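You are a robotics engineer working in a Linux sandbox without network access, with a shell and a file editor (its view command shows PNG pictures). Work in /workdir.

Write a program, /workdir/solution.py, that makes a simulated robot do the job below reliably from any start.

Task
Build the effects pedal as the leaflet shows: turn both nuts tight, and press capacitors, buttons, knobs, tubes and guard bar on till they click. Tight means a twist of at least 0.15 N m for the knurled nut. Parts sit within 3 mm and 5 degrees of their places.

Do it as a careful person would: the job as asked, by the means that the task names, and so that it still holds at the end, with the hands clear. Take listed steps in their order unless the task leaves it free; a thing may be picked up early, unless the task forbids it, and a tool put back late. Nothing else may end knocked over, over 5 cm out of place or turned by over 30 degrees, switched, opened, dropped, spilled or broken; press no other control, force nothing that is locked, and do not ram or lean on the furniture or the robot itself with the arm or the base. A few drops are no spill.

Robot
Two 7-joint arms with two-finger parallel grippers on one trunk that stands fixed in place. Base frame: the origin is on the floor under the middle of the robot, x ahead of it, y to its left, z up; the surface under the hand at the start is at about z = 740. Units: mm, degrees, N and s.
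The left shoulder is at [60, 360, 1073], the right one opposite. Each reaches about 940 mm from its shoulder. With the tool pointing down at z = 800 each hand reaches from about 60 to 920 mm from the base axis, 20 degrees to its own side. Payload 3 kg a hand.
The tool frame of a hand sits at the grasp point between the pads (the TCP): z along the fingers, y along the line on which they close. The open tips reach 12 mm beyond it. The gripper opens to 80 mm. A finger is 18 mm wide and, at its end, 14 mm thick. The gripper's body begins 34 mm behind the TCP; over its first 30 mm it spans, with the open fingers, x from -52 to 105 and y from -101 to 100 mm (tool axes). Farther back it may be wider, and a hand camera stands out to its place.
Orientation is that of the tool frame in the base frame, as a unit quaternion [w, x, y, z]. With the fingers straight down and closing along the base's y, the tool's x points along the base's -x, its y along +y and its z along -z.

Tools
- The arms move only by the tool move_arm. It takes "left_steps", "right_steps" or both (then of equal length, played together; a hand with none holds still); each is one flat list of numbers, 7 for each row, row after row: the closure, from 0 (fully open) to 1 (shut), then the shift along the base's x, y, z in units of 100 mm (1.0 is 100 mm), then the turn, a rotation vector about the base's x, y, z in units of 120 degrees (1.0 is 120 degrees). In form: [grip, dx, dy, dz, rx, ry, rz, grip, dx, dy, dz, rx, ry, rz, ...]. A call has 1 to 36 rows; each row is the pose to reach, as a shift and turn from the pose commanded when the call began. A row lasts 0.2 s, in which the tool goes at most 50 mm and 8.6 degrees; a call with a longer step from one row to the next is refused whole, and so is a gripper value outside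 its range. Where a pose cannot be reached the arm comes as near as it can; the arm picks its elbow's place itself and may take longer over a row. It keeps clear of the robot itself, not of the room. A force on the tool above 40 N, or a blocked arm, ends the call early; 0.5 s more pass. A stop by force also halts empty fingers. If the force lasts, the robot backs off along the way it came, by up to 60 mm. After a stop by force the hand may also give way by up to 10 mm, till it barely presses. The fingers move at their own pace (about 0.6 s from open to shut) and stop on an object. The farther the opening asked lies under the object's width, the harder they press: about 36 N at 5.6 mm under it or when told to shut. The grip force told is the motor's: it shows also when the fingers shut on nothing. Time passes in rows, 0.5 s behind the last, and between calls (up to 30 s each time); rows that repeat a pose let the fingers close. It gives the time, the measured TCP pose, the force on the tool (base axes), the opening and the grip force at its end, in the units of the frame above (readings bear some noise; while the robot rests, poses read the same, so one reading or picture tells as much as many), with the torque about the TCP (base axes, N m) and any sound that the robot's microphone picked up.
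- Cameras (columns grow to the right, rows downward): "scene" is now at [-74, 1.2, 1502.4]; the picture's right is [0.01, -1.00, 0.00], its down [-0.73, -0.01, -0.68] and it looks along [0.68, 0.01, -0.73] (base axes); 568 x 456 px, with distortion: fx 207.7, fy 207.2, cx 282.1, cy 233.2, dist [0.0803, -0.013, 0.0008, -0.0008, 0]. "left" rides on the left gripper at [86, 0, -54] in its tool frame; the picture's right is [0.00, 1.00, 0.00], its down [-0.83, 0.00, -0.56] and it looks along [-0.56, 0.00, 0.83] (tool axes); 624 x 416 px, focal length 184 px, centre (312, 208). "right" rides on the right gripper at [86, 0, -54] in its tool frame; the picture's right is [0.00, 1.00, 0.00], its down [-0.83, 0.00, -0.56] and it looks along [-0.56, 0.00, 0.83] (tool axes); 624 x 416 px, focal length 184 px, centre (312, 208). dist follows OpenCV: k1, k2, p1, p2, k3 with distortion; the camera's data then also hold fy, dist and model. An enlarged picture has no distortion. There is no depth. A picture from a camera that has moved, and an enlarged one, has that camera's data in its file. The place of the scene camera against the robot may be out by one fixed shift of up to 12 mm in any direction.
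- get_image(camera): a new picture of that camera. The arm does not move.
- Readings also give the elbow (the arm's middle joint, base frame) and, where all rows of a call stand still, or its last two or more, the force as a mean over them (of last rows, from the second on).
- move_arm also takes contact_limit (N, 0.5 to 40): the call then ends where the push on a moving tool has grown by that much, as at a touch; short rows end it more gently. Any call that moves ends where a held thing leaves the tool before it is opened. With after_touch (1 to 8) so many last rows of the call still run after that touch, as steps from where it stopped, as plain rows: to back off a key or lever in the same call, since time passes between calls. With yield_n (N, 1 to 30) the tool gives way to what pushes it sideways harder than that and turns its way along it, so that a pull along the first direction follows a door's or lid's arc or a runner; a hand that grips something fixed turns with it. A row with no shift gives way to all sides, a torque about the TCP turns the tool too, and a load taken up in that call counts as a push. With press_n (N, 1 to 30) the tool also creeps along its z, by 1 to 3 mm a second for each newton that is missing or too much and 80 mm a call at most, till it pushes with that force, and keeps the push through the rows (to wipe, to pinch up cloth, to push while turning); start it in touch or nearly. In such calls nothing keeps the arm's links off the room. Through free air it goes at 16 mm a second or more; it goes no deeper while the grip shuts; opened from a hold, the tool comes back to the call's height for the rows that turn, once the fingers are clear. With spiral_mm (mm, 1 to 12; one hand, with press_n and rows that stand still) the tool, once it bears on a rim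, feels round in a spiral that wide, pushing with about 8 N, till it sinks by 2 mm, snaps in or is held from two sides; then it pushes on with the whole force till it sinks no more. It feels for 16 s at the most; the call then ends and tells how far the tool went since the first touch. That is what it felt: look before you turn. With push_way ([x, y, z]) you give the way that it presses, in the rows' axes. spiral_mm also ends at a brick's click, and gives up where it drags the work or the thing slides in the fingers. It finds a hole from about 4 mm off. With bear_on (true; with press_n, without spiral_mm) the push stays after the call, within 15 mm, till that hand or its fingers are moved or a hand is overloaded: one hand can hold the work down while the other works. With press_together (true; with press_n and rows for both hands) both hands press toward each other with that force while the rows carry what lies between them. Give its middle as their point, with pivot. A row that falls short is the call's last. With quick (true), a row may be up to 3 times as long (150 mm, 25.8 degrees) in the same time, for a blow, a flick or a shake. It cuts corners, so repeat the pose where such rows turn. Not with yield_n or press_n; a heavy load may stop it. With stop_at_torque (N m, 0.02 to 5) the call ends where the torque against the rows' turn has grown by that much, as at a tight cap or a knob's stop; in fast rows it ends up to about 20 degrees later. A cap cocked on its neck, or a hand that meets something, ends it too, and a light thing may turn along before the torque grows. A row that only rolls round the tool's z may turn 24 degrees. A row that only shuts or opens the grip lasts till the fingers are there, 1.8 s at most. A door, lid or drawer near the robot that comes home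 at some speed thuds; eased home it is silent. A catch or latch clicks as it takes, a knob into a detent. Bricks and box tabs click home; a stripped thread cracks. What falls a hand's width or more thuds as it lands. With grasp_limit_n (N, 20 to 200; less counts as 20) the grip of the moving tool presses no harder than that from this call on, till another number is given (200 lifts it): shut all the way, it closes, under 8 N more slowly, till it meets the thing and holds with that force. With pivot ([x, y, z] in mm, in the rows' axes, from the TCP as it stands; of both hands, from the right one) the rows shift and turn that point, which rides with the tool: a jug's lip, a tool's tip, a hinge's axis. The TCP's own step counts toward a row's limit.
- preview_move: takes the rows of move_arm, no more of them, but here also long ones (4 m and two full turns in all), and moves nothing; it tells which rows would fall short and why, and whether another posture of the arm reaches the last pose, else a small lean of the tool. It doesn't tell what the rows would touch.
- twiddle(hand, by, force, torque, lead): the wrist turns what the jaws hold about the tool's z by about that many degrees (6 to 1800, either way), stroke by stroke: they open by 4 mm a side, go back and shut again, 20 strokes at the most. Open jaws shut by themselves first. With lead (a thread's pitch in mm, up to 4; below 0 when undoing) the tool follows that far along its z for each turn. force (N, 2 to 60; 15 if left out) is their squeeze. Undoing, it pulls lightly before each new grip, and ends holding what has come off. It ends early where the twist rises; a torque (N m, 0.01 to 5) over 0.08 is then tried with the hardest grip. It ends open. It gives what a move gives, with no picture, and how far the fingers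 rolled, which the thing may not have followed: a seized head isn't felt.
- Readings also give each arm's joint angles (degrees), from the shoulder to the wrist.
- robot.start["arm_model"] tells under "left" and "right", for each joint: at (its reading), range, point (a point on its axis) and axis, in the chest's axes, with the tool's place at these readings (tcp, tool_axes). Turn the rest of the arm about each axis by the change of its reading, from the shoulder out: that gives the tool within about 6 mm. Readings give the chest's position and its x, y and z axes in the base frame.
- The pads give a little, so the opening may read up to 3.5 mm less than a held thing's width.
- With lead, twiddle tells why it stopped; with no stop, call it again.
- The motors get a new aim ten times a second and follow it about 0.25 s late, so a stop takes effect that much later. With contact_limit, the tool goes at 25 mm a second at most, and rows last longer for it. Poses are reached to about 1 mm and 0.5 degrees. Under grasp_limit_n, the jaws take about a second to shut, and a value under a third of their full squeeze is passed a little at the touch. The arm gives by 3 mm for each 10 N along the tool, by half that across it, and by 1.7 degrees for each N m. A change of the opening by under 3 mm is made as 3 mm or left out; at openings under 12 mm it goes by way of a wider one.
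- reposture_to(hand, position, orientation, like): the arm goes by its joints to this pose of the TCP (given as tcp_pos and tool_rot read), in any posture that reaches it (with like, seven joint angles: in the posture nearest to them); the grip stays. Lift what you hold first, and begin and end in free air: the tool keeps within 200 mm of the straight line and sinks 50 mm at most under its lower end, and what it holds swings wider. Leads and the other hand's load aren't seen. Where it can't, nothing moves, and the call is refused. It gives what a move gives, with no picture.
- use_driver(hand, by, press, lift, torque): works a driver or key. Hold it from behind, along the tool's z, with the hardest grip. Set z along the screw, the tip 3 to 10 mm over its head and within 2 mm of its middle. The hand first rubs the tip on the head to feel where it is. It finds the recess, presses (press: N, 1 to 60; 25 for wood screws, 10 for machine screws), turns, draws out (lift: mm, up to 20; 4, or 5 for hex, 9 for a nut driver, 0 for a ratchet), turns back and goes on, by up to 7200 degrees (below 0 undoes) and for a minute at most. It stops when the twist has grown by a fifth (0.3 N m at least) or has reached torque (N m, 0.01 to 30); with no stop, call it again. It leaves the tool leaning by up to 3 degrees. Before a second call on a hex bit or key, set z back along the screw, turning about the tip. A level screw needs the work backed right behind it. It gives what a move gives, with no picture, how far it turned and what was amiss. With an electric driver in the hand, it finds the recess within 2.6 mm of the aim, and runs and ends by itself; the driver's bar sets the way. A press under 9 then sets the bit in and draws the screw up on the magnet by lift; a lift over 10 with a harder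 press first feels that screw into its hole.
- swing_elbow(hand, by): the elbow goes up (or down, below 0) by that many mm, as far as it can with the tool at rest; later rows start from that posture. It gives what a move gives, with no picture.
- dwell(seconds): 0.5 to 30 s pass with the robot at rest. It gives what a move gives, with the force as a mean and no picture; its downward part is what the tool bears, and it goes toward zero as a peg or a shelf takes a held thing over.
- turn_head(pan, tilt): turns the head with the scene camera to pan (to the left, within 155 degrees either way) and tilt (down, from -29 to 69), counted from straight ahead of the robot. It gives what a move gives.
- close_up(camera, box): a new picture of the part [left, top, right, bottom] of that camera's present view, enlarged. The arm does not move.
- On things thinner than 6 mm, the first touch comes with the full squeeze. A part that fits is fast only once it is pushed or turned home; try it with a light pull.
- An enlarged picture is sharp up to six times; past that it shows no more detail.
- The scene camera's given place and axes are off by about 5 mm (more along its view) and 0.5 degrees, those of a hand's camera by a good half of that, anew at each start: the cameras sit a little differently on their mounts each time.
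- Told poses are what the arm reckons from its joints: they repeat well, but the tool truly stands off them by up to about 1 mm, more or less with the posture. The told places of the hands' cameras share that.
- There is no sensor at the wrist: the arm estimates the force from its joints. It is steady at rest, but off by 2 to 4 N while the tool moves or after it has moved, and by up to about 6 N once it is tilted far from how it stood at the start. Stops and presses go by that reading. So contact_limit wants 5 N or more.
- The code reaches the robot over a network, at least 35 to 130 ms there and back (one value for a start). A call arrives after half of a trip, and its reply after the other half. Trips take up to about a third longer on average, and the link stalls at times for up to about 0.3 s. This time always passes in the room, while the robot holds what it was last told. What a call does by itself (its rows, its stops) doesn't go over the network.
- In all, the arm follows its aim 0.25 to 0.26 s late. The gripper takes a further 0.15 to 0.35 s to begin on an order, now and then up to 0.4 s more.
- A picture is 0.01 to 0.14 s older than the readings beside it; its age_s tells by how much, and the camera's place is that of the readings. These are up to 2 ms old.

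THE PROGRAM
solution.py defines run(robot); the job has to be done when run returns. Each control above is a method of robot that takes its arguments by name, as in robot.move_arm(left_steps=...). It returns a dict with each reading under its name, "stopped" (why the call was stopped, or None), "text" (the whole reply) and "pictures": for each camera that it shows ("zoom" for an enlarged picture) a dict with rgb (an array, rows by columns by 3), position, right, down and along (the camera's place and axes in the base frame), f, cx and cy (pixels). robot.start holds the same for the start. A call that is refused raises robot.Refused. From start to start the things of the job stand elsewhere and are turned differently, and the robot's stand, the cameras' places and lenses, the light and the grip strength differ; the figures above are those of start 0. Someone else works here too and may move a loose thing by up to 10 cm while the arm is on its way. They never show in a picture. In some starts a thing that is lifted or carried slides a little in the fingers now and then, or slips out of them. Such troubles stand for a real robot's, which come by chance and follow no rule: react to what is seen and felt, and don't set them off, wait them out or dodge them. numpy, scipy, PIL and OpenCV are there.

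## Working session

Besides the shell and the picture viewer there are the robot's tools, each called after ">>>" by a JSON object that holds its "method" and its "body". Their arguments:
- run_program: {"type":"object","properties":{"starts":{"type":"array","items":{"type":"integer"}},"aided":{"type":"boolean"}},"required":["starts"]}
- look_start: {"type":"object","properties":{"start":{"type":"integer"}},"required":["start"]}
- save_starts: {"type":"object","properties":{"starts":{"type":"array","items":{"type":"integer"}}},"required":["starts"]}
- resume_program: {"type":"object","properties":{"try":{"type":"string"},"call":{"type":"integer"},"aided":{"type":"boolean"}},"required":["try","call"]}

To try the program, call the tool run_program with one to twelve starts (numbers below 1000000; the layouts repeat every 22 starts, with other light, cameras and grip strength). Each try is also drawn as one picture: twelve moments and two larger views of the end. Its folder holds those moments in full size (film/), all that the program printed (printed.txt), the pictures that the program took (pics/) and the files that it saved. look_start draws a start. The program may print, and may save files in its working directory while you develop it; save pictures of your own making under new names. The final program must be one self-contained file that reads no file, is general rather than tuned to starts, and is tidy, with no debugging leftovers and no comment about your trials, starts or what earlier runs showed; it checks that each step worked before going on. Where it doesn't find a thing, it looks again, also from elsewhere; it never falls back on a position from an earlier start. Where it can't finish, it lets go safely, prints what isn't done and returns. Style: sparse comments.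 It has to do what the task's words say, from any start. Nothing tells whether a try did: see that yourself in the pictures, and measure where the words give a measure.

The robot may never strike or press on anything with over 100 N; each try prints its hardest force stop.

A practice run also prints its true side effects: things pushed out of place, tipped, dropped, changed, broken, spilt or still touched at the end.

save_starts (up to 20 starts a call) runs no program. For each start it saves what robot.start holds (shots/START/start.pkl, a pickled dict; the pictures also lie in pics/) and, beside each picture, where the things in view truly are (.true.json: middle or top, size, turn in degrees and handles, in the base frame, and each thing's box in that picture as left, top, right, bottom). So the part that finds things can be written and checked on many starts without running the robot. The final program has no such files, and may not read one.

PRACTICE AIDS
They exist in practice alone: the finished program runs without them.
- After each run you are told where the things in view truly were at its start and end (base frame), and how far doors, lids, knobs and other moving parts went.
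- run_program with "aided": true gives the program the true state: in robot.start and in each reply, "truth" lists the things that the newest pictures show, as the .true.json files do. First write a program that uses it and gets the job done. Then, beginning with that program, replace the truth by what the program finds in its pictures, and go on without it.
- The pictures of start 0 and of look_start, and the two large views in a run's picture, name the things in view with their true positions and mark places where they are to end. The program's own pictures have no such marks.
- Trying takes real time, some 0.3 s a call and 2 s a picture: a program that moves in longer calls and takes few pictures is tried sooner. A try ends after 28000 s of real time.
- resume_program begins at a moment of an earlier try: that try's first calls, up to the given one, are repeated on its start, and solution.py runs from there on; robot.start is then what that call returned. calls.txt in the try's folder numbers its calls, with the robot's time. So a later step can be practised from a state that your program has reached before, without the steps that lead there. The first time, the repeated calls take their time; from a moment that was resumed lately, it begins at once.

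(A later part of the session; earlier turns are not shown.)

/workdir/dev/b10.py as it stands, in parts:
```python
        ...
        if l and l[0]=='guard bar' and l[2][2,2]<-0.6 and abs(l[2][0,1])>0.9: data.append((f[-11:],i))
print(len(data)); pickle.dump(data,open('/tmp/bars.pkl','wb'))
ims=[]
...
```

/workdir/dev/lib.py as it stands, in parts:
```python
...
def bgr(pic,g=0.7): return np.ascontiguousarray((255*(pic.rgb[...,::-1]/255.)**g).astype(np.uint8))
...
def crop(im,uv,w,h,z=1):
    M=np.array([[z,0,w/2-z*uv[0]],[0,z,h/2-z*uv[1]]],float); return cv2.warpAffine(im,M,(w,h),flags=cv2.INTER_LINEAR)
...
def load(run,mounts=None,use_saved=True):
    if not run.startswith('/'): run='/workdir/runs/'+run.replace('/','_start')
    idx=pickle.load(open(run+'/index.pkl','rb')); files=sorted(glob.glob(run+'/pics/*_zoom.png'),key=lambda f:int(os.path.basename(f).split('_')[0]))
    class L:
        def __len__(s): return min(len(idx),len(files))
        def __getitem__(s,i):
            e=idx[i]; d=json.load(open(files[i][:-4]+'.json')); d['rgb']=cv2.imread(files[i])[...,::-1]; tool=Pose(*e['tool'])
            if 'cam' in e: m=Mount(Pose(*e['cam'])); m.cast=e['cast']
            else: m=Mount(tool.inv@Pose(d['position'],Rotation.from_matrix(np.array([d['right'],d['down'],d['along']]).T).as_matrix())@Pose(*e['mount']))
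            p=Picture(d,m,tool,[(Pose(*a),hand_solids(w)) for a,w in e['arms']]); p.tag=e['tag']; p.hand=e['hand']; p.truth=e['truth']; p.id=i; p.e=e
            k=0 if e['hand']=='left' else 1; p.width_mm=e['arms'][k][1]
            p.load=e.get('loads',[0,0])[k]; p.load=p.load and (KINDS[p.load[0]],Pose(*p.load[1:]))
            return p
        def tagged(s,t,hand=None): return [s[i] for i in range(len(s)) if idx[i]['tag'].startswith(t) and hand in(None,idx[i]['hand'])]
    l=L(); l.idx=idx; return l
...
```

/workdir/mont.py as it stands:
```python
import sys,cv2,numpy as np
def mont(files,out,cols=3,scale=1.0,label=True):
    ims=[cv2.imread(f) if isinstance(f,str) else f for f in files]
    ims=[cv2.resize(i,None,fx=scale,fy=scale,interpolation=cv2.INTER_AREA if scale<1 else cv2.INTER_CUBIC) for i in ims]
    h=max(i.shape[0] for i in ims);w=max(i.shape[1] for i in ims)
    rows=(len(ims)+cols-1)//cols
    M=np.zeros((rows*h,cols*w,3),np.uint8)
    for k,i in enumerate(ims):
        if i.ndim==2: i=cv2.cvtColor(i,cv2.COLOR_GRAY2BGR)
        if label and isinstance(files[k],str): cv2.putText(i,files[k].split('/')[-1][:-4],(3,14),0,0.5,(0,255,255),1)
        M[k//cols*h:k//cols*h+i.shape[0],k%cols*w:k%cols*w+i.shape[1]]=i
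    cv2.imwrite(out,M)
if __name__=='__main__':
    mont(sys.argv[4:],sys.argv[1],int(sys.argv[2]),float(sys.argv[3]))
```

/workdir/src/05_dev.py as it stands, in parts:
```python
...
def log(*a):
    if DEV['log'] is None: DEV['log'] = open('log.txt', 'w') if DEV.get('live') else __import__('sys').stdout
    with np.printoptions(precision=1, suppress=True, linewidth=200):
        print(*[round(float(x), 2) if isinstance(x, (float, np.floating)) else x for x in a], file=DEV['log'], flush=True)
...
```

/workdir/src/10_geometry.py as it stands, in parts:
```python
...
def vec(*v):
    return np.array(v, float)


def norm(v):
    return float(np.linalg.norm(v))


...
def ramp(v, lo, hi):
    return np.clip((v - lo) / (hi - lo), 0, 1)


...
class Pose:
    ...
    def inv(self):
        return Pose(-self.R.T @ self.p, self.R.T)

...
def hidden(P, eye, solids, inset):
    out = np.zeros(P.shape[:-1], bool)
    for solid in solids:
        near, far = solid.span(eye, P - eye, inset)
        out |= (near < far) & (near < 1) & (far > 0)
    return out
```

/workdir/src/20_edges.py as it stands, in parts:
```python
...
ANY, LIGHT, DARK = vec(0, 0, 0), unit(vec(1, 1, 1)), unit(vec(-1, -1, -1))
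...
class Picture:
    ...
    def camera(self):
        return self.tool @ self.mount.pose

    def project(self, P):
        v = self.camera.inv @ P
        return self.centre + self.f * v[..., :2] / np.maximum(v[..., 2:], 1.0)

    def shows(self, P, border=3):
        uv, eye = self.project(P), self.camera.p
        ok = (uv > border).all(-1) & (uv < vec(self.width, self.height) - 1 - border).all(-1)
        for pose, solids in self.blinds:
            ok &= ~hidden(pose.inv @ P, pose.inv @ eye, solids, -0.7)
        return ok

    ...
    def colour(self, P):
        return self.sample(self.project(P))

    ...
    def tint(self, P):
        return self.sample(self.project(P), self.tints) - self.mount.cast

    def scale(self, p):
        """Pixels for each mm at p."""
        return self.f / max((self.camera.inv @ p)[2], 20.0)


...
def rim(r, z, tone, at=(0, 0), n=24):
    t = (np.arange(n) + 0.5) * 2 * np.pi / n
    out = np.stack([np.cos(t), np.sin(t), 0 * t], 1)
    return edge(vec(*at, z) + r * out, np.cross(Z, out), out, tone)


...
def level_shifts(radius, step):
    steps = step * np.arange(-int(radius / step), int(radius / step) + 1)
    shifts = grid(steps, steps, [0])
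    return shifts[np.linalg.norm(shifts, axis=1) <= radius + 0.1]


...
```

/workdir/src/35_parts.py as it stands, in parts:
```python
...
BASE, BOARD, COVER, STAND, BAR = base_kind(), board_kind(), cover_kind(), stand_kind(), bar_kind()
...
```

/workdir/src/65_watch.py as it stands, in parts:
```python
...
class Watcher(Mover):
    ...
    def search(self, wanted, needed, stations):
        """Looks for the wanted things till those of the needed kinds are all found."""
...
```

View /tmp/a.png

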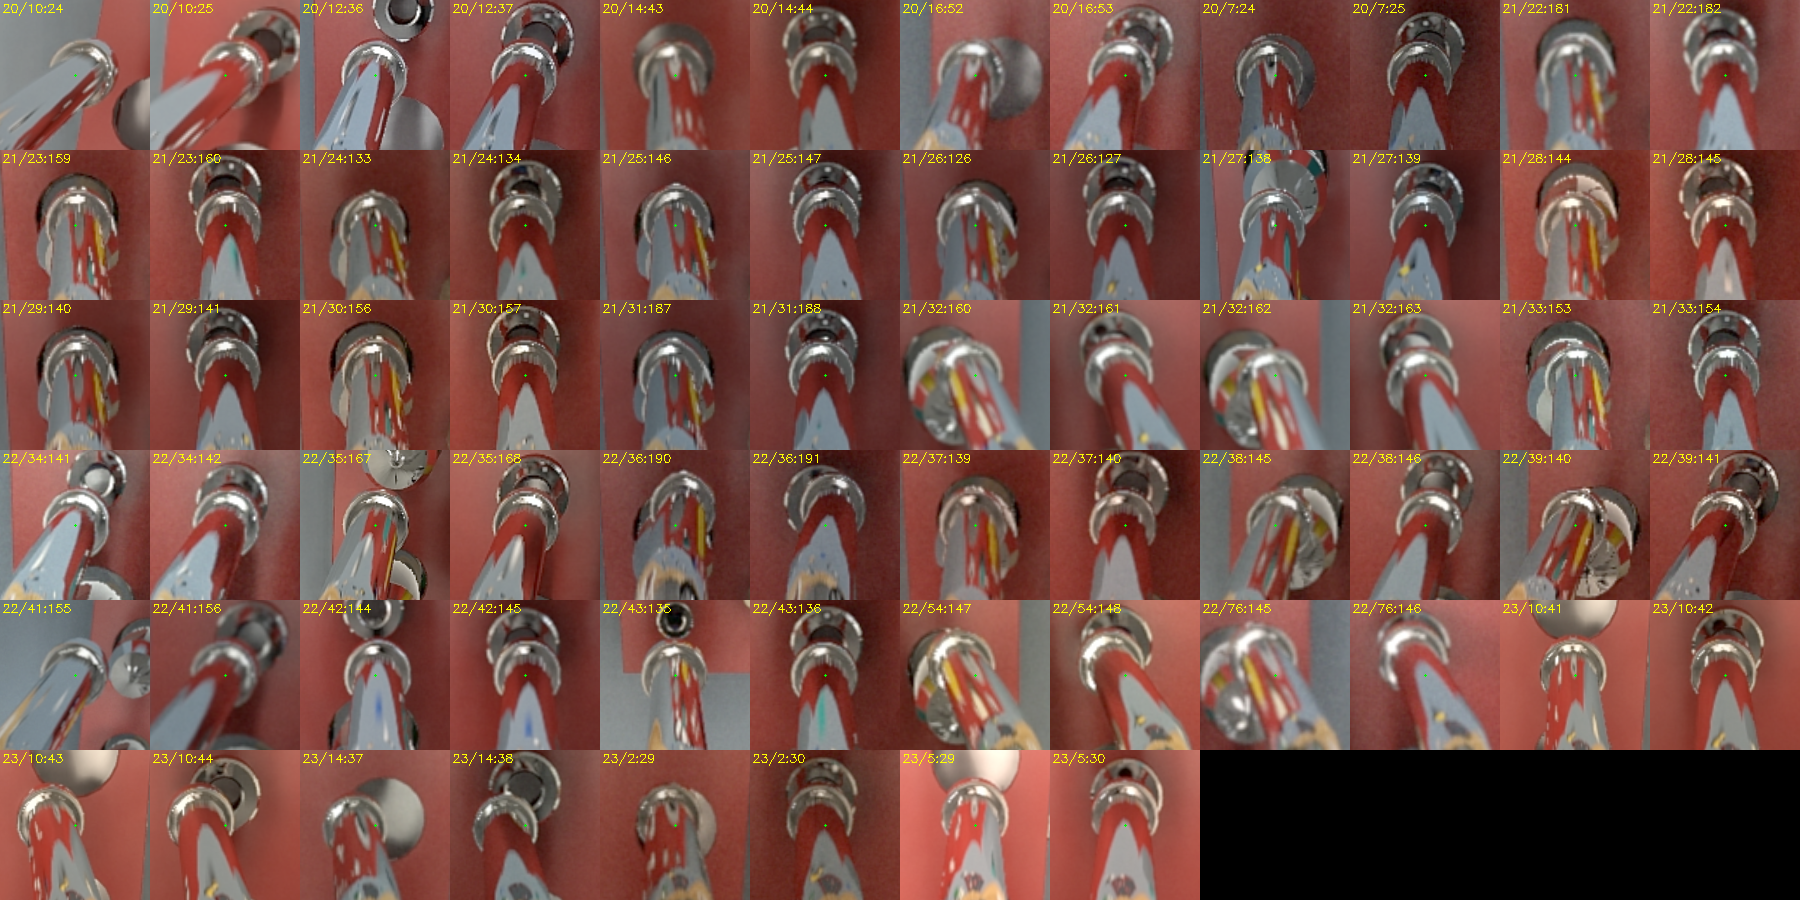

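```bash
cd /workdir && cat > dev/b11.py <<'EOF'
from lib import *
data=pickle.load(open('/tmp/bars.pkl','rb'))
shifts=level_shifts(7,0.25)
def score(p,ih,mode):
    pose=p.tool@ih; eye=pose.inv@p.camera.p; c=vec(0,58*np.sign(eye[1]),-29)
    ring=rim(1,0,ANY,n=48)[:,0]
    ring=ring[~hidden(c+4.9*ring,eye,BAR.solids[:3],0)]
    def at(r): return pose@(c+shifts[:,None]+r*ring)
    if mode==0:
        def g(r): return ramp(p.tint(at(r))[...,0],0.55,0.25)
        return (g(4.8)-g(6.2)/2-g(3.2)/2).mean(1)
    if mode==1:
        def g(r): return np.log(p.colour(at(r))[...,1]+10)
        m=g(5.0); return (np.tanh((m-g(6.1))/0.4)+np.tanh((m-g(3.4))/0.4)).mean(1)/2
    if mode==2:
        def g(r): return np.log(p.colour(at(r))[...,1]+10)
        m=g(5.1); return (np.tanh(np.minimum(m-g(6.1),m-g(3.4))/0.3)).mean(1)
ims=[]
for (f,i),(_,j) in zip(data[::2],data[1::2]):
    L=load('/workdir/runs/'+f[f.index('02'):]); ps=[L[i],L[j]]; ih=ps[0].load[1]; s=f'{f[f.index("02"):]:12s}'
    for mode in (0,1,2):
        sc=[score(p,ih,mode) for p in ps]; b=[shifts[x.argmax()][:2] for x in sc+[sum(sc)]]
        s+=f' | {b[2][0]:5.2f} {b[2][1]:5.2f} q{sum(sc).max()/2:.2f} d{norm(b[0]-b[2]):.1f} {norm(b[1]-b[2]):.1f}'
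    t=[t for t in ps[1].truth if 'guard' in t['name']][0]; pose=ps[1].tool@ih
    print(s,'true',(pose.inv@t['centre'])[:2].round(1),t['tilt'])
EOF
cd dev; python b11.py
```

```text
020_start10  | -0.50  0.25 q0.58 d0.7 0.2 | -0.50  0.00 q0.58 d0.6 0.5 | -0.50  0.25 q0.46 d0.6 0.2 true [ 0.7 -0.3] 0
020_start12  |  0.25  0.75 q0.80 d0.0 0.2 |  0.25  0.50 q0.82 d0.0 0.0 |  0.25  0.75 q0.80 d0.0 0.2 true [0.3 0.7] 0
020_start14  |  0.50  0.75 q0.53 d3.5 0.2 |  0.50  0.50 q0.59 d0.0 0.0 |  0.50  0.50 q0.41 d0.0 0.0 true [ 0.5 -0. ] 1
020_start16  |  1.00  0.50 q0.60 d0.0 0.0 |  0.75  0.25 q0.70 d0.2 0.0 |  0.75  0.50 q0.68 d0.2 0.0 true [0.5 0.3] 1
020_start7   |  0.75  0.75 q0.61 d0.2 0.0 |  1.25  0.50 q0.67 d0.0 0.6 |  1.00  0.50 q0.59 d0.0 0.4 true [0.2 0.6] 1
021_start22  |  0.25  0.75 q0.49 d4.3 0.2 |  0.75  0.75 q0.53 d0.6 0.7 |  0.50  0.25 q0.38 d0.9 0.2 true [0.5 1.5] 1
021_start23  | -0.50  0.50 q0.55 d3.3 0.0 | -0.25  0.25 q0.56 d1.1 0.0 | -0.25  0.25 q0.42 d1.1 0.0 true [ 0.  -0.3] 0
021_start24  |  0.50  1.25 q0.59 d0.8 0.2 |  0.75  0.75 q0.65 d0.0 5.3 |  0.75  0.75 q0.52 d0.0 0.6 true [-0.1  0.3] 1
021_start25  | -0.25  0.00 q0.63 d0.7 0.0 |  0.00 -0.25 q0.65 d1.2 0.4 | -0.25 -0.50 q0.48 d0.7 0.0 true [-1.   0.2] 0
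021_start26  |  0.75  0.75 q0.61 d0.4 0.0 |  1.00  0.25 q0.62 d0.0 0.4 |  1.00  0.25 q0.44 d1.8 0.6 true [0.5 0.7] 1
021_start27  |  0.50  1.00 q0.65 d0.0 0.0 |  0.75  0.50 q0.68 d0.0 0.6 |  0.50  0.75 q0.60 d0.0 0.0 true [ 0.6 -0.2] 1
021_start28  |  0.50  1.00 q0.47 d5.3 0.8 |  0.50  0.75 q0.53 d1.1 0.0 |  0.25  0.75 q0.34 d3.5 0.2 true [0.3 0.3] 0
021_start29  | -0.25  0.25 q0.52 d2.5 0.0 |  0.00 -0.25 q0.63 d0.0 0.0 |  0.00 -0.25 q0.48 d0.0 0.2 true [-0.5 -0.4] 0
021_start30  |  0.00  0.50 q0.60 d3.5 0.0 |  0.50  0.25 q0.56 d1.1 0.0 |  0.50  0.25 q0.41 d1.1 0.0 true [-0.4 -0.5] 0
021_start31  |  0.75  0.75 q0.54 d2.5 0.2 |  0.50  0.25 q0.61 d0.0 0.6 |  0.50  0.25 q0.51 d0.0 0.4 true [ 1.  -0.1] 1
021_start32  |  0.75  0.75 q0.54 d4.5 0.0 |  0.75  0.50 q0.54 d4.3 0.2 |  0.75  0.75 q0.40 d4.3 0.0 true [0.5 0.5] 1
021_start32  |  0.50  1.75 q0.48 d0.7 0.2 | -0.75  2.00 q0.55 d0.2 0.4 | -0.75  2.00 q0.30 d0.0 1.3 true [ 1.5 -0.6] 1
021_start33  | -0.25  1.25 q0.58 d0.4 0.2 |  0.00  1.00 q0.61 d1.1 6.0 |  0.00  1.00 q0.42 d1.1 0.2 true [-0.8  0.4] 1
022_start34  |  0.25  0.50 q0.80 d0.0 0.0 |  0.00  0.50 q0.76 d0.0 0.0 |  0.25  0.50 q0.73 d0.2 0.0 true [-0.3  0.8] 0
022_start35  |  0.00  0.50 q0.71 d0.0 0.2 |  0.25  0.25 q0.71 d0.0 0.2 |  0.00  0.25 q0.70 d0.2 0.0 true [ 0.7 -0.6] 0
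022_start36  | -1.00 -1.75 q0.65 d0.2 0.2 | -1.00 -2.50 q0.71 d0.2 0.0 | -1.25 -2.25 q0.55 d0.0 0.0 true [-1.1 -2.2] 2
022_start37  |  0.75  1.00 q0.54 d3.6 0.2 |  0.25 -0.25 q0.50 d1.8 0.2 |  0.25  0.00 q0.28 d1.5 0.2 true [ 0.1 -0.4] 1
022_start38  | -0.50  0.50 q0.61 d5.4 0.0 | -0.50  0.25 q0.64 d4.3 0.0 | -0.50  0.50 q0.56 d4.3 0.0 true [-0.4 -0.5] 1
022_start39  |  0.50  0.75 q0.65 d0.4 0.0 |  0.25  0.25 q0.71 d0.0 0.2 |  0.25  0.50 q0.66 d0.0 0.0 true [-0.  0.] 0
022_start41  |  0.50  0.75 q0.58 d0.0 0.0 |  0.75  0.75 q0.68 d0.2 0.2 |  0.75  1.00 q0.59 d0.0 0.0 true [ 0.3 -0.3] 0
022_start42  | -0.50  0.50 q0.68 d0.0 0.5 | -0.50  0.00 q0.74 d0.0 0.0 | -0.50  0.00 q0.64 d0.0 0.2 true [ 0.3 -0.2] 0
022_start43  |  0.25  0.75 q0.53 d0.5 0.2 |  0.25  0.25 q0.60 d0.2 5.8 |  0.25  0.50 q0.45 d0.2 0.0 true [0.4 0.9] 1
022_start54  |  1.75 -1.00 q0.58 d0.4 0.0 |  1.50 -1.00 q0.64 d3.7 0.2 |  1.75 -0.75 q0.51 d3.3 0.2 true [ 1.  -1.7] 2
022_start76  |  1.75 -2.00 q0.56 d4.8 0.0 |  1.50 -2.00 q0.66 d0.0 0.2 |  1.50 -1.75 q0.51 d4.2 0.0 true [ 0.  -1.9] 1
023_start10  |  0.25  0.25 q0.81 d0.0 0.0 |  0.25  0.00 q0.70 d0.2 0.0 |  0.25  0.00 q0.67 d0.0 0.2 true [ 1.  -0.3] 1
023_start10  |  4.00  0.00 q0.85 d0.0 0.0 |  3.75 -0.50 q0.77 d0.0 0.2 |  3.75 -0.25 q0.68 d0.0 0.2 true [ 2.8 -0.5] 4
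023_start14  |  3.25  1.25 q0.64 d0.0 0.4 |  3.25  0.75 q0.70 d0.2 0.0 |  3.25  1.00 q0.59 d0.0 0.2 true [ 1.3 -0.1] 5
023_start2   |  1.00 -0.25 q0.68 d0.2 0.2 |  0.75 -0.75 q0.61 d1.3 0.2 |  0.75 -0.75 q0.44 d1.3 0.2 true [ 0.2 -1. ] 2
023_start5   |  0.25 -0.75 q0.76 d0.0 0.2 |  0.00 -1.25 q0.67 d0.0 0.0 |  0.00 -1.00 q0.60 d0.0 0.2 true [ 0.2 -0.9] 1
```

```bash
cd /workdir && sed -n 975,1062p runs/022_start40/log.txt | grep -av "^ *\.[0-9]" | cut -c1-200; cd dev; python - <<'EOF'
from lib import *
import re
L=load('022/40'); ims=[]
txt=open('/workdir/runs/022_start40/log.txt',errors='ignore').read().split('\n')
i0=int(re.search(r'\[(\d+)\]',[l for l in txt[985:] if l.startswith('pedal')][0])[1])
c=vec(891,-240,755)
for i in range(i0,i0+40):
    p=L[i]
    if p.shows(c[None])[0]:
        im=crop(bgr(p),p.project(c),400,300,2/p.scale(c)); cv2.putText(im,f'{i} s{p.scale(c):.1f}',(2,12),0,0.5,(0,255,255)); ims.append(im)
ims=ims[:8]; ims+= [0*ims[0]]*(-len(ims)%4)
cv2.imwrite('/tmp/a.png',np.vstack([np.hstack(ims[k:k+4]) for k in range(0,len(ims),4)]))
EOF
```

```text
pick guard bar right short -0.56 [-0.1  0.6  0.5  0.2 -0.2  0.3]
TROUBLE the guard bar slipped out of the right hand
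pedal [134] 0.54 1.0 [-0.1  0.3  0.2  0.  -0.   0.2] z 0.14
stock
stock guard 0.49 [ 881. -239.  754.]
stock guard 0.55 [ 880. -252.  754.]
stock guard 0.55 [ 880. -252.  754.]
stock guard 0.61 [ 879. -251.  754.]
see guard bar [153] 0.38 [ 889.1 -244.7  753.9] [ 9.8  5.9 -0.4  0.1 -0.  -3.5] tilt 90.22 TRUE d [1.9 4.7 1.1] tilt 99 yaw -103.0
TROUBLE the guard bar is not where it was seen
pedal [154] 0.54 1.0 [ 0.2  0.   0.   0.  -0.  -0.1] z 0.18
stock
stock guard 0.47 [ 881. -239.  754.]
stock guard 0.59 [ 886. -268.  745.]
see guard bar [171] 0.15 [ 891.9 -261.1  754. ] [ 5.8  6.6  8.9 -0.5 -0.4 -2.6] tilt 89.99 TRUE d [-0.9 21.1  1. ] tilt 99 yaw -103.0
TROUBLE the guard bar is not where it was seen
pedal [172] 0.55 1.0 [-0.1 -0.6  0.  -0.   0.   0. ] z 0.22
stock
stock guard 0.47 [ 882. -240.  754.]
stock guard 0.55 [846. 318. 754.]
stock guard 0.55 [846. 318. 754.]
stock guard 0.55 [846. 318. 754.]
stock guard 0.56 [610. 312. 754.]
stock guard 0.56 [610. 312. 754.]
stock guard 0.56 [610. 312. 754.]
stock guard 0.56 [610. 312. 754.]
see guard bar [209] 0.36 [611.9 321.6 753.4] [ 2.4  9.5 -0.5 -7.1  7.7 -0.2] tilt 97.63 TRUE d [ 279.1 -561.6    1.6] tilt 99 yaw -103.0
TROUBLE the guard bar is not where it was seen
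```

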